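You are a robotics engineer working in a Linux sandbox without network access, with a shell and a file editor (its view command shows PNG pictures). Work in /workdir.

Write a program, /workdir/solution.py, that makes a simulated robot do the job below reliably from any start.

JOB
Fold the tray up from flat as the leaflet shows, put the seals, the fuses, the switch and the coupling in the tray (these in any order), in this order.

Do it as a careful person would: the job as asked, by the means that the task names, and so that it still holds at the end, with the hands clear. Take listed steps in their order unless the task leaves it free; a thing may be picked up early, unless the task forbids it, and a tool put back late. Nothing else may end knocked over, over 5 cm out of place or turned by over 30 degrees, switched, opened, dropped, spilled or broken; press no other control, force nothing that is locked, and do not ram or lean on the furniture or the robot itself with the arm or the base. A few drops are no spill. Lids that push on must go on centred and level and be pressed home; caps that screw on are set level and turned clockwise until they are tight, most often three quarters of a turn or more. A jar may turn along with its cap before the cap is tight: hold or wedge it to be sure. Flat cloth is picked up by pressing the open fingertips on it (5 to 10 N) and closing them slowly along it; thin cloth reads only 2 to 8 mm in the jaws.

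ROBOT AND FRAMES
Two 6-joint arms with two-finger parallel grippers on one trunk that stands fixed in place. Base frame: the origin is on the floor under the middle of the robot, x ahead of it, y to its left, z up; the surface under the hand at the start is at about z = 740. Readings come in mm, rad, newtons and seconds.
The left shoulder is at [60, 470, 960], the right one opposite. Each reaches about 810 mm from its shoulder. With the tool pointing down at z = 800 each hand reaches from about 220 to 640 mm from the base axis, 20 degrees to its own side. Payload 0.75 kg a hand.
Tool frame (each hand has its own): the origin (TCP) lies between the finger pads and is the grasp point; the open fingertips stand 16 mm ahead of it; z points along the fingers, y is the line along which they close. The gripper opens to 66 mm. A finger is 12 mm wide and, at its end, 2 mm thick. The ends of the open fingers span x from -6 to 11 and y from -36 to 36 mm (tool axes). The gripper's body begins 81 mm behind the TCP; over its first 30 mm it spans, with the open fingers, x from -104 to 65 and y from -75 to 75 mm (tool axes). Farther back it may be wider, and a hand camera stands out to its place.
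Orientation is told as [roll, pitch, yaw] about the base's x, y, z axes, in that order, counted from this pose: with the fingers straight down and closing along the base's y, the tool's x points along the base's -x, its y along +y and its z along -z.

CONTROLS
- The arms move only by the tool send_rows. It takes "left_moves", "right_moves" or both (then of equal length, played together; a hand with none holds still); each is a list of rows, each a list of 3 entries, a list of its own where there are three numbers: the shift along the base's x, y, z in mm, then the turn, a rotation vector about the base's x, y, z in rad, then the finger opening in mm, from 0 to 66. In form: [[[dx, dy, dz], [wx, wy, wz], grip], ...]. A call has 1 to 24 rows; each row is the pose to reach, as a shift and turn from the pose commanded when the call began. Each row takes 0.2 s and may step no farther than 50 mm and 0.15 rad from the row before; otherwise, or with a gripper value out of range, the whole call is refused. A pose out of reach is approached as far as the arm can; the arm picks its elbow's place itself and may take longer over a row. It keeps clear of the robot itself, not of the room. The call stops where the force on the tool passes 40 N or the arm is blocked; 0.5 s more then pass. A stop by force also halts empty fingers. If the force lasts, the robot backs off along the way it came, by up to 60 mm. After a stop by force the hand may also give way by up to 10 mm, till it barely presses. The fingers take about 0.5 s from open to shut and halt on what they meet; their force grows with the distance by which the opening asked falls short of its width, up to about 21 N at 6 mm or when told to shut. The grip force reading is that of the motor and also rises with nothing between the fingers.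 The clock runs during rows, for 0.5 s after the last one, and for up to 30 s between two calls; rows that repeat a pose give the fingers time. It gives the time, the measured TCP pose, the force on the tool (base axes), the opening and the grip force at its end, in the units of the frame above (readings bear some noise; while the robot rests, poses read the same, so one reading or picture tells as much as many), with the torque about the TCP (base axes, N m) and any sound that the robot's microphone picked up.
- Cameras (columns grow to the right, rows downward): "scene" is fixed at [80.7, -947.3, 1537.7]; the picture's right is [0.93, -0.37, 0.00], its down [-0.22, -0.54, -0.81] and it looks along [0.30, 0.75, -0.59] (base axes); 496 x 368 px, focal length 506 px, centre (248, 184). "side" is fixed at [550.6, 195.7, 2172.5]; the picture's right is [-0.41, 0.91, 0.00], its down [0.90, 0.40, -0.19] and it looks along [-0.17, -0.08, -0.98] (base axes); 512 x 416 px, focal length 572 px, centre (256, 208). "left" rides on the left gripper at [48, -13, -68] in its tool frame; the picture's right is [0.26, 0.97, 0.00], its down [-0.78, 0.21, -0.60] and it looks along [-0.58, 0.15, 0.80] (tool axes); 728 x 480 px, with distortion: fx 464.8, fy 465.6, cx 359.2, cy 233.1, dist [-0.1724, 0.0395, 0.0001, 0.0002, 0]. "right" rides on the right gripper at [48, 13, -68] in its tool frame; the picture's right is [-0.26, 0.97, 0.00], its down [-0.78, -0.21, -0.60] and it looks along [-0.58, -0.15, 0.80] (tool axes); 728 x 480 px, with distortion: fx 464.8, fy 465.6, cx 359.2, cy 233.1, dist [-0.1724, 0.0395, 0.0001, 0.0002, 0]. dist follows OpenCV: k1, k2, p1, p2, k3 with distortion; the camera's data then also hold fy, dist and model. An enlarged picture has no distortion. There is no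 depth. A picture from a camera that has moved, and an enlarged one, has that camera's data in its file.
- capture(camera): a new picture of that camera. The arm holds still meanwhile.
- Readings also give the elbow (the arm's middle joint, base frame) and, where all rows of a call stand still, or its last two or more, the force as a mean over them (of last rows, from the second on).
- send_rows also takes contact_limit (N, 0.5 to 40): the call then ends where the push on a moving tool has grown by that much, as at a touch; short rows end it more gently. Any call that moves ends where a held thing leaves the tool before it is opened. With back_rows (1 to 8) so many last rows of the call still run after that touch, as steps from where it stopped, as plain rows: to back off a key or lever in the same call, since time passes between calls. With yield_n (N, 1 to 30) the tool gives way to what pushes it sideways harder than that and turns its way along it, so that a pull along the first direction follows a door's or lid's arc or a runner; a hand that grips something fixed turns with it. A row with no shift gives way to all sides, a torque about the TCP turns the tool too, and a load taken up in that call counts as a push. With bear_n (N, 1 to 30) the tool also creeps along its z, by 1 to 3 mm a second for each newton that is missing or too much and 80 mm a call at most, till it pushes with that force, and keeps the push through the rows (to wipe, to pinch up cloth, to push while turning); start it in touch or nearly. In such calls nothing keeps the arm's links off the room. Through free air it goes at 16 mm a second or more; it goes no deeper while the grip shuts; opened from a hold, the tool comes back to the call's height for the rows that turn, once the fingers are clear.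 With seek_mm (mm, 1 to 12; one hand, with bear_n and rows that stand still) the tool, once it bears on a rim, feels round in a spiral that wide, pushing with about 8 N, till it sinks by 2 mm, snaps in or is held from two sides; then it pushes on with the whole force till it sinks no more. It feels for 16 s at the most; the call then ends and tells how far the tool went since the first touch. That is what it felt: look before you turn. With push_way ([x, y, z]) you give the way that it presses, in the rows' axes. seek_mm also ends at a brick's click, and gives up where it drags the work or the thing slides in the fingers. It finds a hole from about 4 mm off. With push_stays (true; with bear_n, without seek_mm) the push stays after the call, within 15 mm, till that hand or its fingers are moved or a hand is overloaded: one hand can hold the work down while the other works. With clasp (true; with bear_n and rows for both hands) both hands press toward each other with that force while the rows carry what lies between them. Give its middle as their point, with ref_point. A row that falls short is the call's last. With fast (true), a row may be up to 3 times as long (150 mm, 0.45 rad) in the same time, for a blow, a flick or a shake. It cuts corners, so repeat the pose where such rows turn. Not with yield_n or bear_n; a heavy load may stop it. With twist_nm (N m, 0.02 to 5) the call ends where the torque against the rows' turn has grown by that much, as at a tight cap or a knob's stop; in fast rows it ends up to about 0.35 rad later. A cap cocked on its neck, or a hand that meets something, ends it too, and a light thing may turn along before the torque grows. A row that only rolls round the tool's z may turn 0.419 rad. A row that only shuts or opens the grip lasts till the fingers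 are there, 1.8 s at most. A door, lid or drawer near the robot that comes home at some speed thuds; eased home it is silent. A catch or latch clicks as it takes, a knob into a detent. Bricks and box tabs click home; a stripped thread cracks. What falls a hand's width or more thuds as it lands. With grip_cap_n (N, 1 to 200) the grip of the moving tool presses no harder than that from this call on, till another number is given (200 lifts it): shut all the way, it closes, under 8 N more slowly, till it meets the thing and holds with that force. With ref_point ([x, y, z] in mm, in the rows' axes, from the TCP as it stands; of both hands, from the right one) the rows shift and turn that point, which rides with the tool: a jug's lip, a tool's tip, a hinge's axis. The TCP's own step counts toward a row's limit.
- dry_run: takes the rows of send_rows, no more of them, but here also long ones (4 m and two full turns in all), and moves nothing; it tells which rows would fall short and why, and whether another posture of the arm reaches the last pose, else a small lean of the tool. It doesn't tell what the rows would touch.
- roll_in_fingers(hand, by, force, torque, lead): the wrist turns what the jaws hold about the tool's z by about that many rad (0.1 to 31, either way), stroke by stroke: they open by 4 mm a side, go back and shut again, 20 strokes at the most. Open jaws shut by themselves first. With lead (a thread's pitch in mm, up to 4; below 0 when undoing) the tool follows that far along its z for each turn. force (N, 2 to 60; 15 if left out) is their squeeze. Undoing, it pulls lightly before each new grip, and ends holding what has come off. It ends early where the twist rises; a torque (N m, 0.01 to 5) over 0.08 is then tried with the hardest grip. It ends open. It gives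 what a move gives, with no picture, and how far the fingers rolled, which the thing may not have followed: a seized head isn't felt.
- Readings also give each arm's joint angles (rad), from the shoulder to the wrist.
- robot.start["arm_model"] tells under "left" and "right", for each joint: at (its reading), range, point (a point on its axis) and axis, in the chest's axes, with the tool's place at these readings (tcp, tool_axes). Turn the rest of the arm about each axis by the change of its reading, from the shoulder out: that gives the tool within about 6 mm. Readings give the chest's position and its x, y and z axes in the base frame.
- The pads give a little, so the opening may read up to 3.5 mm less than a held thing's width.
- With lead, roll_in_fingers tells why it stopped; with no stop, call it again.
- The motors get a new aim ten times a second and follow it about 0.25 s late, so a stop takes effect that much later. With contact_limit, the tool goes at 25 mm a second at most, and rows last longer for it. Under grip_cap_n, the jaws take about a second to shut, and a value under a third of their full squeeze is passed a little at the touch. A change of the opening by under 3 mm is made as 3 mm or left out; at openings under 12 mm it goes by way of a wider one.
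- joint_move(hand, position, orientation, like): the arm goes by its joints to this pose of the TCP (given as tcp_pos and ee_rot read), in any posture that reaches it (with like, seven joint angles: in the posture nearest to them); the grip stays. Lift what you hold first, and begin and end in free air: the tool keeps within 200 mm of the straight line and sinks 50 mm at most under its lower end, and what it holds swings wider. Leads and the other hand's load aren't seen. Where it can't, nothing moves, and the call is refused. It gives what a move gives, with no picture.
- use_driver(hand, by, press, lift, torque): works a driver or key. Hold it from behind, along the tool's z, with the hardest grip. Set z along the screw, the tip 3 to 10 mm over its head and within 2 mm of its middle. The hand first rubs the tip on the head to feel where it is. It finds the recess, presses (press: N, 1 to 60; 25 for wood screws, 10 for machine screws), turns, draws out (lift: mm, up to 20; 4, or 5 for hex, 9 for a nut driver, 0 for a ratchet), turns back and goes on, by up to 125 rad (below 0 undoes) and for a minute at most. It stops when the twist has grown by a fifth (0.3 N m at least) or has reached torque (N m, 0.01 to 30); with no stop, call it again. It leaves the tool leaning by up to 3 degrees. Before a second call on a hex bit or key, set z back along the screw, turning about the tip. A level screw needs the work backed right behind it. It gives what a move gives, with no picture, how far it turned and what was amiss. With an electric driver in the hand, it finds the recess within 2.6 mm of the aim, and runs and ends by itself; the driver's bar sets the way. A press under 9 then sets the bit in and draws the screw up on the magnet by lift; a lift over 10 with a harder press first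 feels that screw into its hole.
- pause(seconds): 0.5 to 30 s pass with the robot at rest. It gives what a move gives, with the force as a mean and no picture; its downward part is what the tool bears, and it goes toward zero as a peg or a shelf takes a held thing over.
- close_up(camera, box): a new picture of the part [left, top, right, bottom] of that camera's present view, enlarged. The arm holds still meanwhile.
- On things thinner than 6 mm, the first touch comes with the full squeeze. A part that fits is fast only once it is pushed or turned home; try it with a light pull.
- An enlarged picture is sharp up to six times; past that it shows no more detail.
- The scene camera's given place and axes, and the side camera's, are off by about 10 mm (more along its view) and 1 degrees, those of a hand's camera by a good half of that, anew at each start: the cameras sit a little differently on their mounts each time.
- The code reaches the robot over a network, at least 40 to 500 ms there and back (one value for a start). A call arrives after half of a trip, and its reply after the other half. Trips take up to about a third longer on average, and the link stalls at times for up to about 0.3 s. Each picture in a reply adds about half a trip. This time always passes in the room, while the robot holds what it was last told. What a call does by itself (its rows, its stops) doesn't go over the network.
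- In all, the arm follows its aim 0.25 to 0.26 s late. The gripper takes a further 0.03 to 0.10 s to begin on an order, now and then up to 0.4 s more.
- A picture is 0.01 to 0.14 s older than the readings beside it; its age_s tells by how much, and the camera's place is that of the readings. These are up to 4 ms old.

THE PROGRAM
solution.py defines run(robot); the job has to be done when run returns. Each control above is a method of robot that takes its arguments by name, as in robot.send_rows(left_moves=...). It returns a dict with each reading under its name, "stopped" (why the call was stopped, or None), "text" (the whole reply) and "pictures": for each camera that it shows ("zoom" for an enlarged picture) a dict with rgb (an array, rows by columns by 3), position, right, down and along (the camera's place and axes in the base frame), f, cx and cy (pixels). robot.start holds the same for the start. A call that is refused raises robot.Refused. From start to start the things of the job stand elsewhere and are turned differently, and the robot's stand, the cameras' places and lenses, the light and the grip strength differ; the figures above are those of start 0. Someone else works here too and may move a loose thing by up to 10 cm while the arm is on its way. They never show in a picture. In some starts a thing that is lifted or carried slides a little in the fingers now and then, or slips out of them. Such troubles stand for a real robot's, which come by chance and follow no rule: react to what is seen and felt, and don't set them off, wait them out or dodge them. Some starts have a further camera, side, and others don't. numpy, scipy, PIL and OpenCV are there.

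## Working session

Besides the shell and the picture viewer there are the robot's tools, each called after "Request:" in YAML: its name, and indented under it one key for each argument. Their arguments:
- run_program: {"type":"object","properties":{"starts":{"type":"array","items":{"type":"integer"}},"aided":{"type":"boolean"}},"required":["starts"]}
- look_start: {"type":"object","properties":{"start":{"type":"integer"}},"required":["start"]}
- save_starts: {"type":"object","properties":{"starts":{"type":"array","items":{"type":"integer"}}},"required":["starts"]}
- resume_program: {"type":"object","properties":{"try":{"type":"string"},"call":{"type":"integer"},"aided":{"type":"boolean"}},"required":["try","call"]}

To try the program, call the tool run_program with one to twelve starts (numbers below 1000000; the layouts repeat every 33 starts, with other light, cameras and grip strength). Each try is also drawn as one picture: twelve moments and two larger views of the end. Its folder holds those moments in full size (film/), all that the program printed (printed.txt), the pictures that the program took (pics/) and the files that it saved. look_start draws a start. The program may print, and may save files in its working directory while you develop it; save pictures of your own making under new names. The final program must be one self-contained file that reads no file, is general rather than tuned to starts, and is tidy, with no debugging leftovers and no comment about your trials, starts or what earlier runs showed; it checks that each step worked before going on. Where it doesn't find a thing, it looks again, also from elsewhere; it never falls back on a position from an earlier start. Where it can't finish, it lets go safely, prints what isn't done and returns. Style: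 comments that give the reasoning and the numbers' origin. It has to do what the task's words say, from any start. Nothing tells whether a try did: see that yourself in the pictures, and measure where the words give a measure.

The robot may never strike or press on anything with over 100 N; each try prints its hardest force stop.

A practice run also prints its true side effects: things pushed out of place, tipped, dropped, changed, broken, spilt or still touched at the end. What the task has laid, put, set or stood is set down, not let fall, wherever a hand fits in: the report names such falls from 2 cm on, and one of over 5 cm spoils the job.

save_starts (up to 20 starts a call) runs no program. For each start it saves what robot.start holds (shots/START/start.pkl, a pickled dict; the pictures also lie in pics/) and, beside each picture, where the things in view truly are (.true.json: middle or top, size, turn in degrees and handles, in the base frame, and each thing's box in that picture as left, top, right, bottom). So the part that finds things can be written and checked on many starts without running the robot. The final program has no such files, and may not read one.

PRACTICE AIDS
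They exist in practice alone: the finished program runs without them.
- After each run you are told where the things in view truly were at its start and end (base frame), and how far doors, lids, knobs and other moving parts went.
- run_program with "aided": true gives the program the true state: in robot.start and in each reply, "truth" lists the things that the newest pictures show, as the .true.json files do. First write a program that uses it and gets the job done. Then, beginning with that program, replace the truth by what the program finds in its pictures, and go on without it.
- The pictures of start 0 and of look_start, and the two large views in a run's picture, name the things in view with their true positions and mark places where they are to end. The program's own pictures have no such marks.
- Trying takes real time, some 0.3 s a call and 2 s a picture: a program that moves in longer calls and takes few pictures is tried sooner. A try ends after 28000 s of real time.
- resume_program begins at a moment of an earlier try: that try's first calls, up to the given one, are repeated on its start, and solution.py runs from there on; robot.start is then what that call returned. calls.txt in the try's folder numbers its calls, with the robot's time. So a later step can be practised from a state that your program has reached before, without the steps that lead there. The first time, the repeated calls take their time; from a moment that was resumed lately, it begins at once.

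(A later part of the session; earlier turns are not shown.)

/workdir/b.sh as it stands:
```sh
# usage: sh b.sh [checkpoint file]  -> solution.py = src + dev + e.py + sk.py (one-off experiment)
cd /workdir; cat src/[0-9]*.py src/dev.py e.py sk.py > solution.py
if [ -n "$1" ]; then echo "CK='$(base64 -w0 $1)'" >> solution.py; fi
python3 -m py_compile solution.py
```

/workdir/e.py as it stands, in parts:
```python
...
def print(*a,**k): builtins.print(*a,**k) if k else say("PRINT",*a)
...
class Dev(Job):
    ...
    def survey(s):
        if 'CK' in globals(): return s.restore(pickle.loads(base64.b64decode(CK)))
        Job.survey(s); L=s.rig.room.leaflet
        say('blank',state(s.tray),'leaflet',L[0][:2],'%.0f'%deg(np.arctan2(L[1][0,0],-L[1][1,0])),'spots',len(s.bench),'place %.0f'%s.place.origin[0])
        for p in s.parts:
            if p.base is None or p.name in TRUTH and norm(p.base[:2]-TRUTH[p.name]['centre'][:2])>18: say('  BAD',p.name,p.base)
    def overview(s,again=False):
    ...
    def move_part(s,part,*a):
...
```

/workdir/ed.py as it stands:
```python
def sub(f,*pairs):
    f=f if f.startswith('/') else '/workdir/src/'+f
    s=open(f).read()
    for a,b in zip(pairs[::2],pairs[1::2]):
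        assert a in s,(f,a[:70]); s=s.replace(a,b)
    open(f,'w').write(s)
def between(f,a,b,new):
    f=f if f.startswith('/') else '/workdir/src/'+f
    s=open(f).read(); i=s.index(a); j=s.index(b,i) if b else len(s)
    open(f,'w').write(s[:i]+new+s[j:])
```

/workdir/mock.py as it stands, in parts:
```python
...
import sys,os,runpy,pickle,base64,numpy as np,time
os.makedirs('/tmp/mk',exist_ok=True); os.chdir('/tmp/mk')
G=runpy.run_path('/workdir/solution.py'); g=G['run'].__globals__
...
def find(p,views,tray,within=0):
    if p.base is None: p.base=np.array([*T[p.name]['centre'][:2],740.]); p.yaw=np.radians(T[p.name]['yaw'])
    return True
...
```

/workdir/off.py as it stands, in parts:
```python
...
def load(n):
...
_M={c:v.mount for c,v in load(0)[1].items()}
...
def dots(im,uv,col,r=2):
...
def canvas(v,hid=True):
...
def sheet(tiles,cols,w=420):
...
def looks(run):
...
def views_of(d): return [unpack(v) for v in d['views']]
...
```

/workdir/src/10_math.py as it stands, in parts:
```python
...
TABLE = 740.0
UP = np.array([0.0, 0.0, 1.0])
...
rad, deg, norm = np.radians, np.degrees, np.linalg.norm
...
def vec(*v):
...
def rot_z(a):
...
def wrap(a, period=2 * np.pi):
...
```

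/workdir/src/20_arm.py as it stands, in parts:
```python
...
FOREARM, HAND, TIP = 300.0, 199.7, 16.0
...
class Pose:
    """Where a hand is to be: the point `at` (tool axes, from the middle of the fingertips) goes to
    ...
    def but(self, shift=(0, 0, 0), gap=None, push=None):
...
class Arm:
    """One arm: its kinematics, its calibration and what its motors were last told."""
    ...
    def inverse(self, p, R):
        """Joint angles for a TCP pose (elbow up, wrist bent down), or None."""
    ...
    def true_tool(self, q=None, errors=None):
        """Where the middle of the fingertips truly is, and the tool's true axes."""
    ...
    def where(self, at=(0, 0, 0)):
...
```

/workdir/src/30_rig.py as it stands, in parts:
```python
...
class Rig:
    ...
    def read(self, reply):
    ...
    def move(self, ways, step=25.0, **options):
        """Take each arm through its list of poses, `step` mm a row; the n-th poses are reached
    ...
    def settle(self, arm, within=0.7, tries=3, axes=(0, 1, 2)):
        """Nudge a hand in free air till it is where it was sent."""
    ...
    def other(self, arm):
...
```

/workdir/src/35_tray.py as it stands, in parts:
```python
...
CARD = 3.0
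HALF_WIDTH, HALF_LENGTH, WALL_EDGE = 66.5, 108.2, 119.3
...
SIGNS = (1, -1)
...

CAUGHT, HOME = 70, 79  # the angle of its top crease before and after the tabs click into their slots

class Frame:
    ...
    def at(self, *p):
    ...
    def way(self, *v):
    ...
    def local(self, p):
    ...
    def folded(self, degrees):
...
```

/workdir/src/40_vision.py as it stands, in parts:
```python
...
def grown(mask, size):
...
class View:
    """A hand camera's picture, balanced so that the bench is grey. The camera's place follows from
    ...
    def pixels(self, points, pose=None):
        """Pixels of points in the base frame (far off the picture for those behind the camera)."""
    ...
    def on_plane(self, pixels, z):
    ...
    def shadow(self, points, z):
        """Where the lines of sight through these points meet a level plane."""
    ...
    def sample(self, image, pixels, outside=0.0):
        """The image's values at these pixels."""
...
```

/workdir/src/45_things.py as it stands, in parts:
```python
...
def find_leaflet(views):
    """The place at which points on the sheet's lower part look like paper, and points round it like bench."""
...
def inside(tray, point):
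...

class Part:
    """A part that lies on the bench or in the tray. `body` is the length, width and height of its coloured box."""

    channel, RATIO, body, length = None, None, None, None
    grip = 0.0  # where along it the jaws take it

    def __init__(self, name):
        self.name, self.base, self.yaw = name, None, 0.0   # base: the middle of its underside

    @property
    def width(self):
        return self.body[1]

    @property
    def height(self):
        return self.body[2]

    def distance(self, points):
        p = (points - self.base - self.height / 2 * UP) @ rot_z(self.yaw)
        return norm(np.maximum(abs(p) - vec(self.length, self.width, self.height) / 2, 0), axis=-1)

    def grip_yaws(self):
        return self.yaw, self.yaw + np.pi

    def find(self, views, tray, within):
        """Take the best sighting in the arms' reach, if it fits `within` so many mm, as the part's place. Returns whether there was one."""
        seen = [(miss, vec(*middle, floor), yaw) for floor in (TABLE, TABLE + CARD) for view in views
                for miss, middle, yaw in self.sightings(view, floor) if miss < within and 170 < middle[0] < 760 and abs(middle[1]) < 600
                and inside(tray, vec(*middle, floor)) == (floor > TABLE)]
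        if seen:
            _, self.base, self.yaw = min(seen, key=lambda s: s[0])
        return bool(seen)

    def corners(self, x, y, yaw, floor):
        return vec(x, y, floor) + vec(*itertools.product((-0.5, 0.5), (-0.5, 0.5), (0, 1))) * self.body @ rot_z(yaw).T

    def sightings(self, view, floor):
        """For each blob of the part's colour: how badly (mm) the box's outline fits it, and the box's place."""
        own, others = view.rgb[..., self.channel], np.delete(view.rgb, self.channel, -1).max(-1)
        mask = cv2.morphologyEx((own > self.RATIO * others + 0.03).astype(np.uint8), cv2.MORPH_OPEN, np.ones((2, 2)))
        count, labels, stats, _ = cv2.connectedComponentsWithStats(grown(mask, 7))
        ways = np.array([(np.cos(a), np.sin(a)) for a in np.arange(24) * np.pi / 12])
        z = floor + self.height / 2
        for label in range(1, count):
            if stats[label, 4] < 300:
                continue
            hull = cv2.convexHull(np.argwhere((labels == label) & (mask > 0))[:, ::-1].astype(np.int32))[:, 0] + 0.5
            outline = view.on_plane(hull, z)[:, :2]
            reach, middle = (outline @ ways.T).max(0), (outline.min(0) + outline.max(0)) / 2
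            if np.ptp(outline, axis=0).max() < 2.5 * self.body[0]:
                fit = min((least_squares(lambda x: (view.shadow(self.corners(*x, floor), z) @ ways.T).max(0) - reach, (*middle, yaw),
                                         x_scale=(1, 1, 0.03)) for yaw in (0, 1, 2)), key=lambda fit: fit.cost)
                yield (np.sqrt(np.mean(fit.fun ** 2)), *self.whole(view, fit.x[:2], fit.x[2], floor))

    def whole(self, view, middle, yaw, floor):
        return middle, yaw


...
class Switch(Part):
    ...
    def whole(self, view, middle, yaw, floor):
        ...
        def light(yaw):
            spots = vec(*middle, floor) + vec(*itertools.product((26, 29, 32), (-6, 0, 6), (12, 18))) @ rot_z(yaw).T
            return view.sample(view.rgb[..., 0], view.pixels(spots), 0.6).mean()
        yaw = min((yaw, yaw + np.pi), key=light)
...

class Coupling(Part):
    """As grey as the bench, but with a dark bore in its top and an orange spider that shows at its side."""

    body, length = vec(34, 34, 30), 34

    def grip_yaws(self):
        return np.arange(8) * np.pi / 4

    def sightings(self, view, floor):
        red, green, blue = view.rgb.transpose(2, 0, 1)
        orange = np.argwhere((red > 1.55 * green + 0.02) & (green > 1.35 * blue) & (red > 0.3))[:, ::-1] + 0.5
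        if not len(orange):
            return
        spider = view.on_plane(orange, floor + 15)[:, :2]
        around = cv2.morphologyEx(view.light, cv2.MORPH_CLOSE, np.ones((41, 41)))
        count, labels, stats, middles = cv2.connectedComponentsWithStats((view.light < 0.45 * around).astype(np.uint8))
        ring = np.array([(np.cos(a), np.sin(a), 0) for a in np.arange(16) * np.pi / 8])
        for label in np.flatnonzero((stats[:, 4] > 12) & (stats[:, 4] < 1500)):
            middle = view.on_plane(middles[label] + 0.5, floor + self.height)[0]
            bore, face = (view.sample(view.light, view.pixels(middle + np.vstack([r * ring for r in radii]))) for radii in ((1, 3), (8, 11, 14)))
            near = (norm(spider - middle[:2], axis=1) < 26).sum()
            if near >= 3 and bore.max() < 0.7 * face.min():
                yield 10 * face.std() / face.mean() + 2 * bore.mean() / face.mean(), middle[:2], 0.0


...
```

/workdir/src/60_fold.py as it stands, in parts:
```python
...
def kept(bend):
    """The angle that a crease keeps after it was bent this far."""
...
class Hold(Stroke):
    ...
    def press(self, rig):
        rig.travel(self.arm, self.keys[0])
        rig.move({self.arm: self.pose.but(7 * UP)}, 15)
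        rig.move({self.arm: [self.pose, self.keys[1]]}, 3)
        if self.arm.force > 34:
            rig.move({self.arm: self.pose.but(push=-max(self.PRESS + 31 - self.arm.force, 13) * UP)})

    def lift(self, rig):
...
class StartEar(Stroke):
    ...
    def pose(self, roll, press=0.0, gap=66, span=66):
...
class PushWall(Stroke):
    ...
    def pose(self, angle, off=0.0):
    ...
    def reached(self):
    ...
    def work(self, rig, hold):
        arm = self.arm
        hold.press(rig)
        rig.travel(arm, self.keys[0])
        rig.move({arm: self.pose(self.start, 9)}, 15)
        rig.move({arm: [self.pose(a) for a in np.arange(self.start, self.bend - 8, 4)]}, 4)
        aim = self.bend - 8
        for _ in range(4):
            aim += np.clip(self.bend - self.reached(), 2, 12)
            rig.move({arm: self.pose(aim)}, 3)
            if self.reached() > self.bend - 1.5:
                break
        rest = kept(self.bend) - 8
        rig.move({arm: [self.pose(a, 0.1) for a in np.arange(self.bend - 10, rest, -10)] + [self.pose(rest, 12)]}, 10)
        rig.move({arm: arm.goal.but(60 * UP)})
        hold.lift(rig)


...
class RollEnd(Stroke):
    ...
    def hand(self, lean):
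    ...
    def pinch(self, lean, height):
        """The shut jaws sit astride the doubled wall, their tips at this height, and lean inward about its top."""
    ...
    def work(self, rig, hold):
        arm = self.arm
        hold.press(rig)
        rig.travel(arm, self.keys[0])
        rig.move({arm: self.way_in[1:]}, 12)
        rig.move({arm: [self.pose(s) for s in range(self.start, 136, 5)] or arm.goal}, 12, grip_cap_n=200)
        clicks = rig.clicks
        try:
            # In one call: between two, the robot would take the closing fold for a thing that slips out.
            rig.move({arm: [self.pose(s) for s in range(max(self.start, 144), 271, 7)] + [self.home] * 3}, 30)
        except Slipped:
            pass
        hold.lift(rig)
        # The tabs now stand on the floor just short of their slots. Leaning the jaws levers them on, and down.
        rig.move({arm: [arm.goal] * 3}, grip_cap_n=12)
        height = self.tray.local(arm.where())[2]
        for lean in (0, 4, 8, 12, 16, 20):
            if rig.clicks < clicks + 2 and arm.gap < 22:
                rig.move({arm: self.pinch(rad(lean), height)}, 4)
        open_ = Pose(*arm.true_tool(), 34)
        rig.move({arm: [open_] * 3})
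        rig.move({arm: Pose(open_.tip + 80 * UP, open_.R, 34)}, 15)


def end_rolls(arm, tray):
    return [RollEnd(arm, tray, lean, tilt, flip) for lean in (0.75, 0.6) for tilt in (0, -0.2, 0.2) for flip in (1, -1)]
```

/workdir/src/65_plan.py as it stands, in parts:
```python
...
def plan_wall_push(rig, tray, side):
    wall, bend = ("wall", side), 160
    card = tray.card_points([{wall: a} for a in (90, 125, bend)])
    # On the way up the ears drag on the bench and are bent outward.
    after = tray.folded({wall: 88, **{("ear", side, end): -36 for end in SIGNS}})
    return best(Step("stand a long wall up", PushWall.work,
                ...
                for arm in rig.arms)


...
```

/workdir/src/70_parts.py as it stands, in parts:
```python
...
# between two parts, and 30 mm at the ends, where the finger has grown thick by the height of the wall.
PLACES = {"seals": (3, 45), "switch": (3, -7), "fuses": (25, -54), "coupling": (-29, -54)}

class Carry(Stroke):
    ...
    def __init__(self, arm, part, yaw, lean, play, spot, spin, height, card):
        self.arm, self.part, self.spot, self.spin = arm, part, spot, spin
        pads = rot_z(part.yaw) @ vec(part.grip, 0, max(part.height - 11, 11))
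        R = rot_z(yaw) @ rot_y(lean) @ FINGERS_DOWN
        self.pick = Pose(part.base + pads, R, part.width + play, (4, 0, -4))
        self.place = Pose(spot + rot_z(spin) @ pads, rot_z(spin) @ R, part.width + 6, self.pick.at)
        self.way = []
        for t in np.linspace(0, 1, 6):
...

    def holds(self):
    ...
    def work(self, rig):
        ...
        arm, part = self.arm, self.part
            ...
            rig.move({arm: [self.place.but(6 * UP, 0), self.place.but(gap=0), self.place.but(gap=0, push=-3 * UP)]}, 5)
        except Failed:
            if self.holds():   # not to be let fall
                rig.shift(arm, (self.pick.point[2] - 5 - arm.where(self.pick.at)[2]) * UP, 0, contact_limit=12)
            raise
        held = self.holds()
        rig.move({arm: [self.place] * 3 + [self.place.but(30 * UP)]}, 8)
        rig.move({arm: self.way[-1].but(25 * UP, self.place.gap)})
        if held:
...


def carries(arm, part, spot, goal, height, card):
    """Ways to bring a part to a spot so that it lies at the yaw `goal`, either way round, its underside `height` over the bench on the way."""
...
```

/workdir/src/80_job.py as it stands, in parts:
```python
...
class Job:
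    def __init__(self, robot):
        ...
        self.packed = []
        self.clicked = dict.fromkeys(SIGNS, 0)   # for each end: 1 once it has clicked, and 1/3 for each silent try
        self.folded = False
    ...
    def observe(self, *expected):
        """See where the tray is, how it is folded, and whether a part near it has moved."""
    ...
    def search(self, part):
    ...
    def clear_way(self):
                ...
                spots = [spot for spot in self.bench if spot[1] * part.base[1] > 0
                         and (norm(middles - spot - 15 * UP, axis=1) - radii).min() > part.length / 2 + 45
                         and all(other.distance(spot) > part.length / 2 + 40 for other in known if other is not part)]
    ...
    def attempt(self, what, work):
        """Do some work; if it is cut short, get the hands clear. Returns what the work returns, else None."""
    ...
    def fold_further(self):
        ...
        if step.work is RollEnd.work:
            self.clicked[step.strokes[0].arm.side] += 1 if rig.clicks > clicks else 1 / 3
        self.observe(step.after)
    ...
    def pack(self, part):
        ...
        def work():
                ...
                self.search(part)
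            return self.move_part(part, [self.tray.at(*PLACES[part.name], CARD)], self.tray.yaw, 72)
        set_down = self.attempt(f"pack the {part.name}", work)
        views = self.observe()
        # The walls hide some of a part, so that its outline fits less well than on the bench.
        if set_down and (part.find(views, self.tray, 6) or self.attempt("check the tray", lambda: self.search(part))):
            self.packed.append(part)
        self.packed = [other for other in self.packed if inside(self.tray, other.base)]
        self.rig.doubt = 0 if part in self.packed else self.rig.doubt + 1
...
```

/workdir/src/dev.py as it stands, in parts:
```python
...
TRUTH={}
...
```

```bash
cd /workdir; python3 - <<'E'
from ed import *
between('60_fold.py',"        for lean in (0, 4, 8, 12, 16, 20):","def end_rolls",'''        doubled = arm.gap < 18
        for lean in (0, 4, 8, 12, 16, 20) * doubled:
            rig.move({arm: self.pinch(rad(lean), height)}, 4)
            if rig.clicks >= clicks + 2:
                break
        edge = self.tray.local(arm.where(arm.goal.at))   # the tray has come along with the jaws
        open_ = Pose(*arm.true_tool(), 34)
        rig.move({arm: [open_] * 3})
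        rig.move({arm: open_.but(75 * UP)}, 15)
        if doubled:
            self.press_home(rig, edge)

    def press_home(self, rig, edge):
        """Pressing on the top clicks the tabs if they haven't yet, and squares the fold."""
        arm = self.arm
        top = Pose(self.tray.at(edge[0], edge[1] - self.THICK / 2 * arm.side, self.TOP + 2.5), self.hand(0), 0, (4, 0, 0))
        rig.move({arm: [top.but(28 * UP), top.but(8 * UP)]}, 12)
        rig.settle(arm, 0.8, axes=(0, 1))
        rig.move({arm: [top] + [top.but(push=-force * UP) for force in (5, 10, 14, 17, 17)]}, 3)
        rig.move({arm: [top, top.but(8 * UP)]}, 3)
        rig.move({arm: top.but(45 * UP)})


''')
sub('60_fold.py','''        if self.arm.force > 34:
            rig.move({self.arm: self.pose.but(push=-max(self.PRESS + 31 - self.arm.force, 13) * UP)})
''','''        self.ease(rig, 34)

    def ease(self, rig, limit):
        """Press less hard if the reading has passed this limit."""
        if self.arm.force > limit:
            rig.move({self.arm: self.pose.but(push=-max(norm(self.arm.goal.push) + limit - 3 - self.arm.force, 10) * UP)})
''')
between('60_fold.py',"        rig.move({arm: [self.pose(a) for a in np.arange(self.start, self.bend - 8, 4)]}, 4)","        rest = kept(self.bend) - 8",'''        aim = 120
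        rig.move({arm: [self.pose(a) for a in np.arange(self.start, aim + 1, 4)]}, 4)
        # From here on the ears bear on the end walls: that lifts the floor against the other hand, and can block the wall.
        while aim < self.bend + 28 and self.reached() < self.bend - 1.5 and arm.force < 30:
            hold.ease(rig, 30)
            aim += np.clip(self.bend - self.reached(), 3, 12)
            rig.move({arm: self.pose(aim)}, 3)
''')
sub('65_plan.py','wall, bend = ("wall", side), 160','wall, bend = ("wall", side), 154','''    # On the way up the ears drag on the bench and are bent outward.
    after = tray.folded({wall: 88, **{("ear", side, end): -36 for end in SIGNS}})''','''    # On the way the end walls bend the ears outward.
    after = tray.folded({wall: 87, **{("ear", side, end): -25 for end in SIGNS}})''')
sub('35_tray.py','CAUGHT, HOME = 70, 79','CAUGHT, HOME = 73, 85')
sub('80_job.py','1/3 for each silent try','1/4 for each silent try','else 1 / 3','else 1 / 4')
E
python3 - <<'E'
from off import *
for d in looks('054_start61'):
    n=int(d['file'].split('look')[-1][:-3])
    if n>440: print(n,d['truth']['switch']['centre'],d['truth']['switch']['yaw'],d['truth']['switch'].get('size'),d['truth']['tray']['centre'])
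fs=sorted(glob.glob('runs/054_start61/pics/*.png'),key=lambda f:int(f.split('/')[-1][:3])); print([f.split('/')[-1] for f in fs[-14:]])
E
sed -n 446,468p runs/054_start61/calls.txt | tr '\n' ';'
```

```text
446 [519.0, 382.0, 752.0] 1.0 [73.0, 30.0, 24.0] [337.0, -9.0, 741.0]
467 [370.0, -9.0, 755.0] 9.0 [73.0, 30.0, 24.0] [341.0, -8.0, 741.0]
486 [371.0, -10.0, 755.0] 9.0 [73.0, 30.0, 24.0] [341.0, -8.0, 741.0]
505 [371.0, -10.0, 755.0] 9.0 [73.0, 30.0, 24.0] [341.0, -8.0, 741.0]
527 [371.0, -10.0, 755.0] 9.0 [73.0, 30.0, 24.0] [341.0, -8.0, 741.0]
['502_right.png', '506_left.png', '508_left.png', '523_left.png', '524_right.png', '527_left.png', '543_left.png', '544_right.png', '547_right.png', '562_left.png', '563_right.png', '568_right.png', '585_left.png', '586_right.png']
446 1237.9 s send_rows;447 1242.6 s send_rows;448 1243.1 s capture;449 1245.0 s send_rows;450 1245.5 s capture;451 1248.5 s send_rows;452 1250.2 s send_rows;453 1251.7 s send_rows;454 1255.5 s send_rows;455 1261.3 s send_rows;456 1264.5 s send_rows;457 1266.1 s send_rows;458 1267.3 s send_rows;459 1268.6 s send_rows;460 1271.4 s send_rows;461 1273.8 s send_rows;462 1275.4 s send_rows;463 1280.5 s send_rows;464 1283.6 s send_rows;465 1284.1 s capture;466 1284.9 s capture;467 1288.2 s send_rows;468 1294.9 s send_rows;
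```

```bash
cd /workdir; python3 - <<'E'
from off import *
t=[cv2.imread('runs/054_start61/pics/%s.png'%n) for n in('506_left','508_left','523_left','586_right')]
sheet(t,2,600); print('ok')
ck=pickle.load(open('runs/054_start61/ck446.pk','rb')); print(ck['parts'][0])
ck=pickle.load(open('runs/054_start61/ck467.pk','rb')); print(ck['parts'][0])
E
```

```text
ok
{'name': 'switch', 'base': array([525., 375., 740.]), 'yaw': np.float64(6.283185307179586)}
{'name': 'switch', 'base': array([372.5, -14.2, 743. ]), 'yaw': np.float64(0.12938576759376583)}
```

View /workdir/my/a.png

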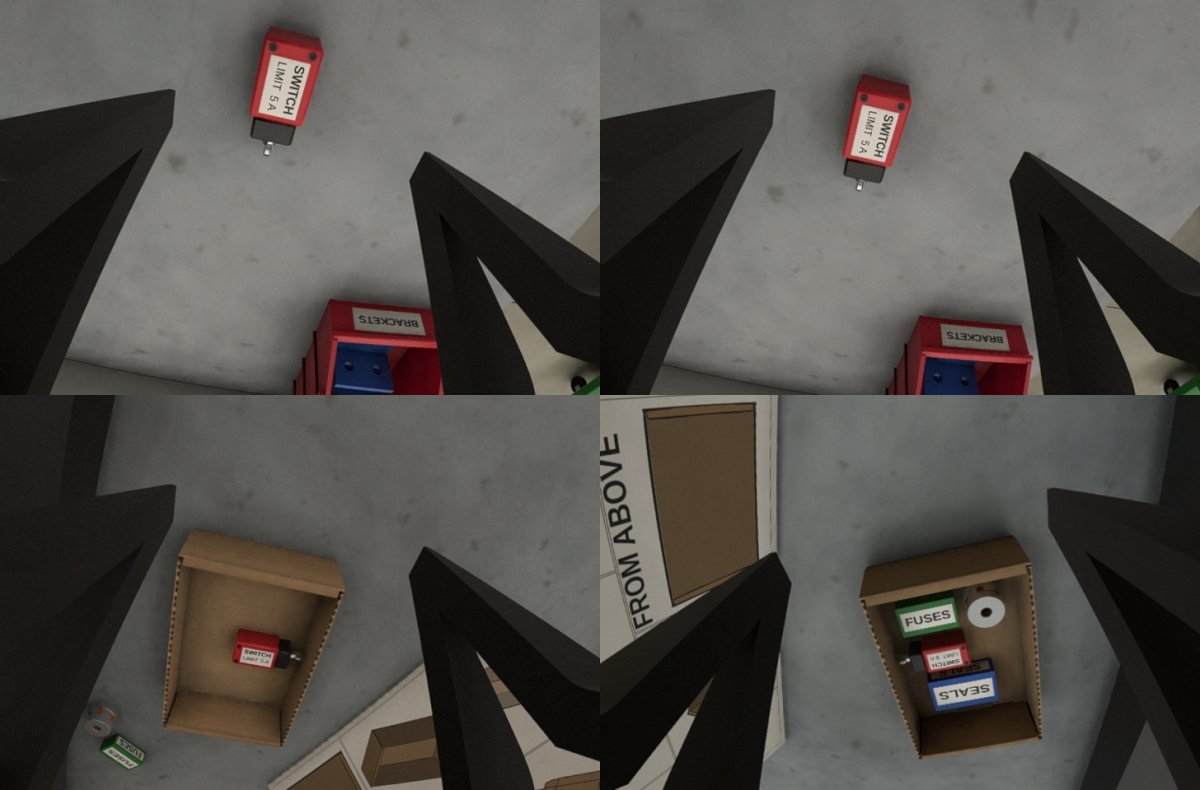

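```bash
cd /workdir; cat > d8.py <<'E'
from off import *
import json
ck=pickle.load(open('runs/054_start61/ck446.pk','rb'))
def view(run,name,ck):
    j=json.load(open(f'runs/{run}/pics/{name}.json')); c=name.split('_')[1]; a=Arm(c); x=ck['arms'][c=='right']; a.errors,a.white=x['errors'],x['white']
    import off
    R=Rotation.from_matrix(np.column_stack([j[k] for k in('right','down','along')])).as_matrix()@off._M[c][1].T
    a.q=a.inverse(vec(*j['position'])-R@(off._M[c][0]+TIP*UP),R); j['rgb']=cv2.imread(f'runs/{run}/pics/{name}.png')[...,::-1].copy(); j['position']=vec(*j['position']); return View(j,a,a.q)
if __name__=='__main__':
  tiles=[]
  for n in('506_left','508_left'):
    v=view('054_start61',n,ck); p=Switch('s'); im=canvas(v)
    for miss,mid,yaw in p.sightings(v,TABLE):
        print(n,miss,mid,deg(yaw)); mid=mid-rot_z(yaw)[:2,0]*14
        for y in(yaw,yaw+np.pi):
            spots = vec(*mid, TABLE) + vec(*itertools.product((26, 29, 32), (-6, 0, 6), (12, 18))) @ rot_z(y).T
            print('  ',v.sample(v.rgb[...,0],v.pixels(spots),.6).mean()); dots(im,v.pixels(spots),(0,255,0),1)
    tiles.append(im[:300,150:550])
  sheet(tiles,2,600); print('ok')
E
python3 d8.py
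```

```text
506_left 1.1917501895184757 [496.3 375. ] 180.76549805262255
   0.54428136
   0.5811363
508_left 1.2664543205616563 [496.  375.4] 180.6635523866459
   0.54138535
   0.5850545
ok
```

View /workdir/my/a.png

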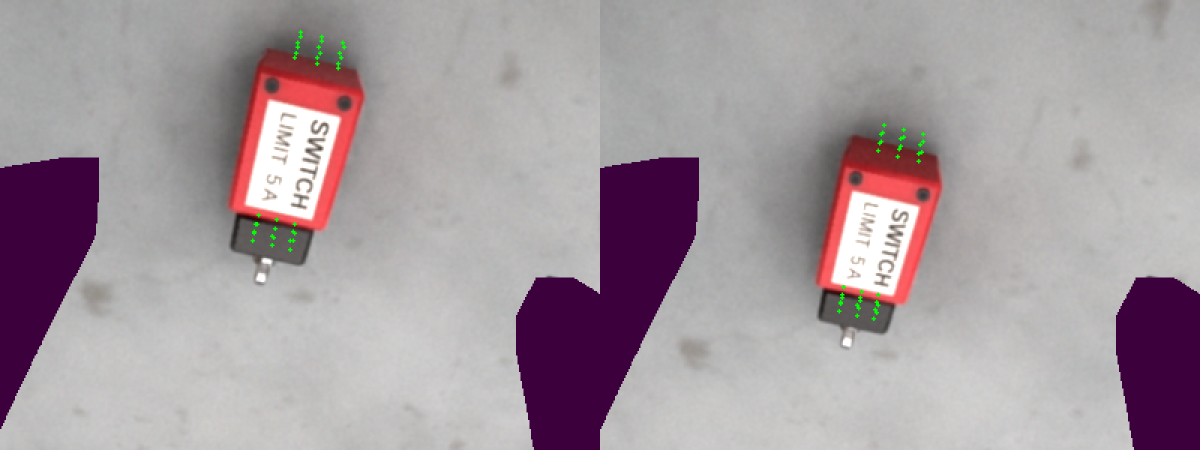

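```bash
cd /workdir; python3 - <<'E'
from ed import *
sub('45_things.py','''itertools.product((26, 29, 32), (-6, 0, 6), (12, 18))) @ rot_z(yaw).T
            return view.sample(view.rgb[..., 0], view.pixels(spots), 0.6).mean()''','''itertools.product((27, 30, 33), (-6, 0, 6), [21])) @ rot_z(yaw).T
            return np.median(view.sample(view.rgb[..., 0], view.pixels(spots), 0.5))''')
E
cat > d9.py <<'E'
from off import *
from d8 import view
res=[]
def test(v,T,tag):
    if 'switch' not in T: return
    c,y=T['switch']['centre'],rad(T['switch']['yaw']); floor=TABLE+3*(c[2]>753.5); p=Switch('s')
    for miss,mid,yaw in p.sightings(v,floor):
        if miss<4 and norm(mid-c[:2])<60:
            m=mid-rot_z(yaw)[:2,0]*14
            L=[np.median(v.sample(v.rgb[...,0],v.pixels(vec(*m,floor)+vec(*itertools.product((27,30,33),(-6,0,6),[21]))@rot_z(a).T),.5)) for a in(yaw,yaw+np.pi)]
            ok=abs(wrap(yaw-y))<1; res.append((ok,L[1]-L[0]))
            if not ok or L[1]-L[0]<.1: print(tag,ok,'%.1f %.2f %.2f'%(miss,*L))
for n in range(33):
    rig,vs,T=load(n)
    for v in vs.values(): test(v,T,n)
for f in glob.glob('runs/05*/look*.vw')+glob.glob('runs/05*/survey*.vw')+glob.glob('runs/05*/cal*.vw'):
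    d=pickle.load(open(f,'rb'))
    if 'start64' in f: continue
    for v in views_of(d): test(v,d['truth'],f)
ck=pickle.load(open('runs/054_start61/ck446.pk','rb'))
for n in('506_left','508_left'): test(view('054_start61',n,ck),ck['truth'],n)
r=np.array(res); print(len(r),r[:,0].mean(),np.percentile(r[:,1],(5,25,50))*100)
E
python3 d9.py
```

```text
2 False 2.5 0.46 0.50
8 False 1.4 0.44 0.47
10 False 3.1 0.42 0.51
17 False 2.8 0.46 0.50
22 False 2.3 0.43 0.51
runs/054_start53/look373.vw True 1.5 0.53 0.56
runs/054_start53/look427.vw True 1.4 0.53 0.60
runs/054_start53/look268.vw True 1.5 0.53 0.58
runs/054_start53/look398.vw True 1.5 0.54 0.58
runs/054_start53/look347.vw True 1.6 0.54 0.57
runs/054_start53/look295.vw True 1.6 0.53 0.57
runs/054_start53/look164.vw True 1.5 0.52 0.57
runs/054_start53/look322.vw True 1.6 0.55 0.61
runs/054_start53/look140.vw True 1.6 0.54 0.56
runs/054_start53/look91.vw True 1.4 0.55 0.57
runs/054_start53/look210.vw True 1.5 0.52 0.58
runs/054_start53/look449.vw True 1.5 0.53 0.57
runs/054_start53/look238.vw True 1.6 0.52 0.57
runs/054_start53/look183.vw True 1.6 0.53 0.57
runs/054_start53/look117.vw True 1.6 0.52 0.58
runs/053_start1/look574.vw True 1.9 0.49 0.59
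runs/053_start1/look532.vw True 2.2 0.50 0.60
runs/054_start53/survey16.vw True 3.5 0.52 0.53
506_left True 1.2 0.50 0.55
508_left True 1.3 0.48 0.51
71 0.92957747 [ 2.9  5.3 17.7]
```

```bash
cd /workdir; python3 - <<'E'
s=open('d9.py').read()
a=s.index('            m=mid-'); b=s.index('for n in range(33)')
s=s[:a]+'''            m=mid-rot_z(yaw)[:2,0]*14; yaw=yaw if abs(wrap(yaw-y))<1 else yaw+np.pi
            def S(a,ch,*g): return v.sample(v.rgb[...,ch],v.pixels(vec(*m,floor)+vec(*itertools.product(*g))@rot_z(a).T),.5)
            F=[[-np.median(S(a,1,(31,34),(-6,0,6),[21])),-np.median(S(a,1,(34,36),(-8,0,8),[21])),np.median(S(a,1,(31,34),(-17,17),[21]))-np.median(S(a,1,(31,34),(-6,0,6),[21])),np.mean(S(a,1,(15,17),(-6,-3,0,3,6),[23.5])),np.mean(S(a,1,(13,15,17,19),(-6,-3,0,3,6),[22.5]))] for a in(yaw,yaw+np.pi)]
            res.append(np.subtract(*F))
'''+s[b:s.index('r=np.array(res)')]+'''r=np.array(res); pickle.dump(r,open('my/sw.pk','wb')); print(len(r)); print(np.percentile(r,(0,3,10,50),axis=0)*100); print(np.percentile(r[:,2]+r[:,4]/2,(0,3,10,50))*100,np.percentile(r[:,1]+r[:,4]/2,(0,3,10,50))*100)
'''
open('d9.py','w').write(s)
E
python3 d9.py
```

```text
71
[[-39.7 -59.1 -26.  -28.3  -8.7]
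 [-26.2 -52.1 -22.5  12.5   8.7]
 [-15.4 -35.6 -14.6  22.9  13.1]
 [  6.8   0.6  11.5  48.9  31. ]]
[-0.1  1.   5.7 26. ] [-40.  -31.7 -15.2  22.2]
```

```bash
cd /workdir; python3 - <<'E'
s=open('d9.py').read()
s=s.replace("            res.append(np.subtract(*F))\n","""            res.append(np.subtract(*F)); u=v.pixels(vec(*m,floor+12)); r=norm(v.pixels(vec(*m,floor+12)+55*v.axes[:,0])-u)
            im=canvas(v,False); dots(im,v.pixels(vec(*m,floor)+vec(*itertools.product((31,34),(-6,6),[21]))@rot_z(yaw).T),(0,255,0),0)
            crops.append(cv2.resize(cv2.getRectSubPix(im,(int(2*r),int(2*r)),tuple(u)),(200,200)))
""").replace('res=[]','res=[];crops=[]')+'''
i=list(np.argsort(r[:,0])[:9])+list(np.argsort(r[:,4])[:3]); print(r[i]*100); sheet([crops[k] for k in i],6,200); print('ok')
'''
open('d9.py','w').write(s)
E
python3 d9.py | tail -14
```

```text
[-0.1  1.   5.7 26. ] [-40.  -31.7 -15.2  22.2]
[[-39.7 -59.1 -19.2  48.9  43.4]
 [-26.9 -53.8  -0.9  41.1  43.8]
 [-26.5 -52.5  -1.4  44.1  45.9]
 [-23.8 -36.   -1.2  22.9  15.9]
 [-23.7 -48.7  10.5  20.8  17.4]
 [-21.8 -45.2  11.5 101.   81.6]
 [-18.3 -46.2  18.6  89.9  78.9]
 [-15.4 -35.6   4.3  24.9  16.8]
 [ -9.6 -27.1   7.7  29.6  23.8]
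 [ -9.1 -23.8   4.2 -28.3  -8.7]
 [ 57.6  45.7  12.9  12.4   7.8]
 [ 43.5  33.5   9.7  12.9   8.5]]
ok
```

View /workdir/my/a.png

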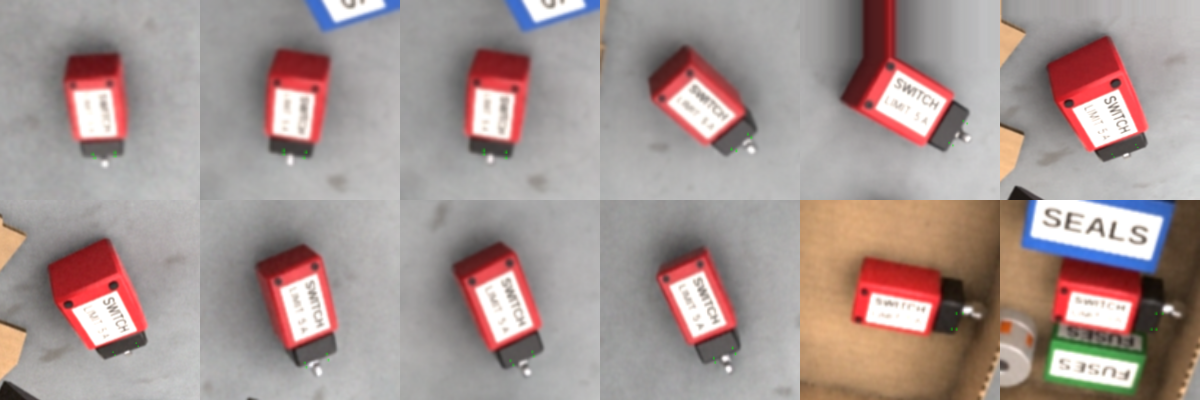

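```bash
cd /workdir; python3 - <<'E'
s=open('d9.py').read()
a=s.index('            F=[['); b=s.index('            res.append')
s=s[:a]+'''            def dark(a,g,q):
                R,G=S(a,0,*g),S(a,1,*g); return -np.percentile(np.where(R>1.5*G,1,G),q)
            g=(np.arange(24,37,2),(-8,-4,0,4,8),[19])
            F=[[dark(a,g,25),dark(a,g,40),dark(a,(np.arange(26,35,2),(-8,-4,0,4,8),[18]),40),np.mean(S(a,1,(14,16,18,20),(-9,-6,-3,0,3,6,9),[22.5])),np.mean(S(a,1,(13,15,17,19),(-6,-3,0,3,6),[22.5]))] for a in(yaw,yaw+np.pi)]
'''+s[b:s.index('i=list(')]
s=s.replace("print(np.percentile(r[:,2]+r[:,4]/2,(0,3,10,50))*100,np.percentile(r[:,1]+r[:,4]/2,(0,3,10,50))*100)","print([np.percentile(r[:,k]+r[:,3]/2,(0,3,10,50))*100 for k in range(3)])")
open('d9.py','w').write(s)
E
python3 d9.py | tail -14
```

```text
71
[[ -3.7  -1.   -2.8 -14.5  -8.7]
 [ -0.4   0.1  -0.8   7.2   8.7]
 [  1.1   1.8   3.4  12.9  13.1]
 [ 14.5  21.2  20.4  29.3  31. ]]
[array([-11. ,  13.4,  18.7,  34.7]), array([-5.5, 16.9, 21.9, 38.4]), array([-10.1,  14.7,  19.4,  35.8])]
```

```bash
cd /workdir; python3 - <<'E'
from ed import *
between('45_things.py','class Part:','class Coupling(Part):','''class Part:
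    """A part that lies on the bench or in the tray. `BODY` is the length, width and height of its coloured box,
    whose colour has `RATIO` times as much in one channel as in the others."""

    CHANNEL, RATIO, BODY, LENGTH = None, None, None, None

    def __init__(self, name):
        self.name, self.base, self.yaw = name, None, 0.0   # base: the middle of the box's underside
        self.body, self.fallen = self.BODY, False          # one that has fallen may lie on its side

    @property
    def width(self):
        return self.body[1]

    @property
    def height(self):
        return self.body[2]

    def distance(self, points):
        p = (points - self.base - self.height / 2 * UP) @ rot_z(self.yaw)
        return norm(np.maximum(abs(p) - vec(self.LENGTH, self.width, self.height) / 2, 0), axis=-1)

    def footprint(self, base, yaw):
        shares = np.linspace(-0.5, 0.5, 7)
        return base + vec(*itertools.product(shares * self.LENGTH, shares * self.width, [5])) @ rot_z(yaw).T

    def grip_yaws(self):
        return self.yaw, self.yaw + np.pi

    def find(self, views, tray, within):
        """Take the best sighting in the arms' reach, if it fits `within` so many mm, as the part's place. Returns whether there was one."""
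        seen = [(miss, vec(*middle, floor), yaw, body) for floor in (TABLE, TABLE + CARD) for view in views
                for miss, middle, yaw, body in self.sightings(view, floor) if miss < within and 170 < middle[0] < 760 and abs(middle[1]) < 600
                and inside(tray, vec(*middle, floor)) == (floor > TABLE)]
        if seen:
            _, self.base, self.yaw, self.body = min(seen, key=lambda s: s[0])
        return bool(seen)

    def sightings(self, view, floor):
        """For each blob of the part's colour: how badly (mm) the box's outline fits it, and how the box then lies."""
        own, others = view.rgb[..., self.CHANNEL], np.delete(view.rgb, self.CHANNEL, -1).max(-1)
        mask = cv2.morphologyEx((own > self.RATIO * others + 0.03).astype(np.uint8), cv2.MORPH_OPEN, np.ones((2, 2)))
        count, labels, stats, _ = cv2.connectedComponentsWithStats(grown(mask, 7))
        ways = np.array([(np.cos(a), np.sin(a)) for a in np.arange(24) * np.pi / 12])
        z = floor + self.BODY[2] / 2
        for label in range(1, count):
            if stats[label, 4] < 300:
                continue
            hull = cv2.convexHull(np.argwhere((labels == label) & (mask > 0))[:, ::-1].astype(np.int32))[:, 0] + 0.5
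            outline = view.on_plane(hull, z)[:, :2]
            reach, middle = (outline @ ways.T).max(0), (outline.min(0) + outline.max(0)) / 2
            if np.ptp(outline, axis=0).max() > 2.5 * self.BODY[0]:
                continue
            for body in (self.BODY, self.BODY[[0, 2, 1]])[:1 + self.fallen]:
                corners = vec(*itertools.product((-0.5, 0.5), (-0.5, 0.5), (0, 1))) * body

                def misses(x):
                    return (view.shadow(vec(*x[:2], floor) + corners @ rot_z(x[2]).T, z) @ ways.T).max(0) - reach
                fit = min((least_squares(misses, (*middle, yaw), x_scale=(1, 1, 0.03)) for yaw in (0, 1, 2)), key=lambda fit: fit.cost)
                yield np.sqrt(np.mean(fit.fun ** 2)), fit.x[:2], fit.x[2], body


class Seals(Part):
    CHANNEL, RATIO, BODY, LENGTH = 2, 1.3, vec(70, 45, 22), 70


class Fuses(Part):
    CHANNEL, RATIO, BODY, LENGTH = 1, 1.25, vec(55, 34, 20), 55


class Switch(Part):
    """Its head stands out 28 mm from one end of the red body; there is room left for it at both."""

    CHANNEL, RATIO, BODY, LENGTH = 0, 2.0, vec(45, 28, 22.5), 101


''')
sub('45_things.py','    body, length = vec(34, 34, 30), 34','    BODY, LENGTH = vec(34, 34, 30), 34','middle[:2], 0.0','middle[:2], 0.0, self.BODY','floor + self.height)[0]','floor + self.BODY[2])[0]')
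sub('70_parts.py','''        pads = rot_z(part.yaw) @ vec(part.grip, 0, max(part.height - 11, 11))
''','''        pads = max(part.height - 11, 11) * UP
''','Pose(spot + rot_z(spin) @ pads,','Pose(spot + pads,','''        except Failed:
            if self.holds():''','''        except Failed:
            part.fallen = True
            if self.holds():''','''        held = self.holds()
''','''        held = self.holds()
        part.fallen |= not held
''','''"switch": (3, -7)''','''"switch": (2, -7)''','''def carries(''','''def places(part, tray, others):
    """Spots in the tray for a part: its own first, then others, as far as no other part is in the way."""
    own, play = vec(*PLACES[part.name]), HALF_WIDTH - 10 - part.LENGTH / 2
    spare = sorted(itertools.product((0, play, -play), range(-66, 67, 12)), key=lambda spot: norm(spot - own))
    spots = [tray.at(*spot, CARD) for spot in (own, *spare)]
    return [spot for spot in spots if all(other.distance(part.footprint(spot, tray.yaw)).min() > 4 for other in others)]


def carries(''')
sub('80_job.py','part.length','part.LENGTH','''            return self.move_part(part, [self.tray.at(*PLACES[part.name], CARD)], self.tray.yaw, 72)
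        set_down = self.attempt(f"pack the {part.name}", work)
        views = self.observe()
        # The walls hide some of a part, so that its outline fits less well than on the bench.
        if set_down and (part.find(views, self.tray, 6) or self.attempt("check the tray", lambda: self.search(part))):
            self.packed.append(part)
''','''            self.move_part(part, places(part, self.tray, self.packed), self.tray.yaw, 72)
        self.attempt(f"pack the {part.name}", work)
        # The walls hide some of a part, so that its outline fits less well than on the bench.
        if part.find(self.observe(), self.tray, 6) or self.attempt(f"find the {part.name}", lambda: self.search(part)):
            self.packed.append(part)
''')
s=open('mock.py').read().replace("p.yaw=np.radians(T[p.name]['yaw'])","p.yaw=np.radians(T[p.name]['yaw']); p.base-=14*(p.name=='switch')*g['rot_z'](p.yaw)[:,0]"); open('mock.py','w').write(s)
s=open('e.py').read().replace("norm(p.base[:2]-TRUTH[p.name]['centre'][:2])>18","norm(p.base[:2]-TRUTH[p.name]['centre'][:2])>18+10*(p.name=='switch')"); open('e.py','w').write(s)
E
grep -n "\.length\|\.grip\b" src/*.py; : > sk.py; sh b.sh; sed -i "s#'/tmp/mk'#'/tmp/mk%s'%sys.argv[1]#g" mock.py; time (seq 0 32 | OMP_NUM_THREADS=1 xargs -P2 -I{} sh -c 'python3 mock.py {} q > /tmp/mock{}.txt 2>&1'); for i in $(seq 0 32); do cat /tmp/mock$i.txt | cut -c1-130 | awk '!s[$0]++' | tail -6; done
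```

```text
40 move switch [441. 325. 740.] -> True [510. 405. 740.]
52 move fuses [ 402. -239.  740.] -> True [ 480. -375.  740.]
0 mock ok: calls 431 t 990
40 move coupling [505. -98. 740.] -> True [ 525. -240.  740.]
1 mock ok: calls 418 t 951
406 move coupling [ 664. -106.  740.] -> None [ 664. -106.  740.]
414 move coupling [ 664. -106.  740.] -> None [ 664. -106.  740.]
422 move coupling [ 664. -106.  740.] -> None [ 664. -106.  740.]
430 move coupling [ 664. -106.  740.] -> None [ 664. -106.  740.]
438 move coupling [ 664. -106.  740.] -> None [ 664. -106.  740.]
2 mock ok: calls 447 t 970
406 move switch [619. 221. 740.] -> None [619. 221. 740.]
414 move switch [619. 221. 740.] -> None [619. 221. 740.]
422 move switch [619. 221. 740.] -> None [619. 221. 740.]
430 move switch [619. 221. 740.] -> None [619. 221. 740.]
438 move switch [619. 221. 740.] -> None [619. 221. 740.]
3 mock ok: calls 447 t 969
40 move seals [366. 302. 740.] -> True [300. 375. 740.]
4 mock ok: calls 419 t 973
40 move fuses [ 548. -260.  740.] -> True [ 525. -375.  740.]
52 move seals [314. 186. 740.] -> True [300. 360. 740.]
64 move switch [491. 158. 740.] -> True [525. 405. 740.]
5 mock ok: calls 440 t 1002
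41 move seals [350. 174. 740.] -> True [300. 360. 740.]
6 mock ok: calls 418 t 967
39 move fuses [ 399. -297.  740.] -> True [ 315. -360.  740.]
7 mock ok: calls 415 t 957
40 move coupling [ 412. -318.  740.] -> True [ 480. -360.  740.]
52 move switch [369. 259. 740.] -> True [300. 390. 740.]
8 mock ok: calls 428 t 982
39 move seals [420. 408. 740.] -> True [420. 450. 740.]
52 move fuses [ 470. -237.  740.] -> True [ 495. -375.  740.]
64 move coupling [ 307. -188.  740.] -> True [ 300. -285.  740.]
9 mock ok: calls 442 t 1013
40 move coupling [ 535. -285.  740.] -> True [ 510. -390.  740.]
10 mock ok: calls 415 t 950
41 move fuses [ 481. -242.  740.] -> True [ 525. -360.  740.]
11 mock ok: calls 420 t 973
40 move coupling [ 330. -196.  740.] -> True [ 300. -330.  740.]
12 mock ok: calls 421 t 971
13 mock ok: calls 401 t 925
392 move switch [627. 112. 740.] -> None [627. 112. 740.]
400 move switch [627. 112. 740.] -> None [627. 112. 740.]
408 move switch [627. 112. 740.] -> None [627. 112. 740.]
416 move switch [627. 112. 740.] -> None [627. 112. 740.]
424 move switch [627. 112. 740.] -> None [627. 112. 740.]
14 mock ok: calls 433 t 940
39 move fuses [ 449. -244.  740.] -> True [ 495. -375.  740.]
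15 mock ok: calls 417 t 966
39 move coupling [ 367. -262.  740.] -> True [ 300. -285.  740.]
16 mock ok: calls 415 t 946
40 move switch [382. 261. 740.] -> True [300. 390. 740.]
52 move seals [294. 100. 740.] -> True [495. 390. 740.]
17 mock ok: calls 429 t 981
40 move switch [445. 208. 740.] -> True [510. 405. 740.]
18 mock ok: calls 418 t 939
40 move fuses [ 541. -133.  740.] -> True [ 525. -360.  740.]
19 mock ok: calls 420 t 975
40 move seals [376. 270. 740.] -> True [300. 375. 740.]
20 mock ok: calls 419 t 951
40 move switch [401. 262. 740.] -> True [300. 390. 740.]
52 move coupling [ 557. -106.  740.] -> True [ 525. -285.  740.]
21 mock ok: calls 429 t 994
39 move switch [493. 314. 740.] -> True [525. 405. 740.]
51 move seals [316. 250. 740.] -> True [300. 360. 740.]
63 move fuses [ 443. -245.  740.] -> True [ 495. -375.  740.]
22 mock ok: calls 440 t 1004
23 mock ok: calls 404 t 931
405 move fuses [ 623. -128.  740.] -> None [ 623. -128.  740.]
413 move fuses [ 623. -128.  740.] -> None [ 623. -128.  740.]
421 move fuses [ 623. -128.  740.] -> None [ 623. -128.  740.]
429 move fuses [ 623. -128.  740.] -> None [ 623. -128.  740.]
437 move fuses [ 623. -128.  740.] -> None [ 623. -128.  740.]
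24 mock ok: calls 446 t 958
40 move switch [436. 310. 740.] -> True [495. 420. 740.]
52 move fuses [ 340. -246.  740.] -> True [ 315. -360.  740.]
64 move coupling [ 473. -168.  740.] -> True [ 525. -255.  740.]
25 mock ok: calls 443 t 999
417 move fuses [ 231. -321.  740.] -> None [ 231. -321.  740.]
425 move fuses [ 231. -321.  740.] -> None [ 231. -321.  740.]
433 move fuses [ 231. -321.  740.] -> None [ 231. -321.  740.]
441 move fuses [ 231. -321.  740.] -> None [ 231. -321.  740.]
449 move fuses [ 231. -321.  740.] -> None [ 231. -321.  740.]
26 mock ok: calls 458 t 990
40 move coupling [ 328. -324.  740.] -> True [ 315. -360.  740.]
52 move seals [400. 212. 740.] -> True [300. 375. 740.]
64 move switch [541.  88. 740.] -> True [525. 405. 740.]
27 mock ok: calls 443 t 993
415 move seals [235. 368. 740.] -> None [235. 368. 740.]
423 move seals [235. 368. 740.] -> None [235. 368. 740.]
431 move seals [235. 368. 740.] -> None [235. 368. 740.]
439 move seals [235. 368. 740.] -> None [235. 368. 740.]
447 move seals [235. 368. 740.] -> None [235. 368. 740.]
28 mock ok: calls 456 t 1007
40 move switch [231. 280. 740.] -> True [300. 495. 740.]
52 move coupling [498. -45. 740.] -> True [ 525. -240.  740.]
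29 mock ok: calls 433 t 998
41 move seals [395. 237. 740.] -> True [300. 375. 740.]
30 mock ok: calls 420 t 966
39 move seals [455. 216. 740.] -> True [495. 390. 740.]
51 move switch [342. 207. 740.] -> True [300. 390. 740.]
64 move coupling [ 305. -204.  740.] -> True [ 300. -285.  740.]
31 mock ok: calls 442 t 1019
41 move seals [394. 312. 740.] -> True [315. 405. 740.]
53 move coupling [503. -32. 740.] -> True [ 525. -240.  740.]
32 mock ok: calls 432 t 992
real	9m32.677s
user	18m21.042s
sys	0m4.195s
```

```bash
cd /workdir; python3 - <<'E'
from off import *
T33=pickle.load(open('truth33.pkl','rb')); tiles=[]
for n,name in((2,'coupling'),(3,'switch'),(14,'switch'),(24,'fuses'),(26,'fuses'),(28,'seals')):
    t=T33[n][name]; rig,vs,_=load(n); L=find_leaflet(list(vs.values())); print(n,name,t['centre'],t['yaw'],'leaflet',L[0][:2],deg(np.arctan2(L[1][0,0],-L[1][1,0])).round())
    p=rig.robot.start['pictures']; p=p.get('side',p['scene'])
    M=np.stack(np.meshgrid(np.arange(950,100,-2.),np.arange(600,-600,-2.),745.,indexing='ij'),-1)[:,:,0]-p['position']; z=M@p['along']
    tiles.append(cv2.remap(p['rgb'][...,::-1].copy(),(p['cx']+p['f']*(M@p['right'])/z).astype('f'),(p['cy']+p['f']*(M@p['down'])/z).astype('f'),cv2.INTER_LINEAR))
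sheet(tiles,3,420); print('ok')
E
```

```text
2 coupling [664.0, -106.0, 755.0] 163.0 leaflet [671. 145.] 9.0
3 switch [628.0, 232.0, 752.0] 50.0 leaflet [663. -95.] 21.0
14 switch [621.0, 100.0, 752.0] -117.0 leaflet [ 679. -140.] 2.0
24 fuses [623.0, -128.0, 750.0] -28.0 leaflet [702.  80.] 8.0
26 fuses [231.0, -321.0, 750.0] 67.0 leaflet [576.  90.] 16.0
28 seals [235.0, 368.0, 751.0] 68.0 leaflet [509. -45.] -17.0
ok
```

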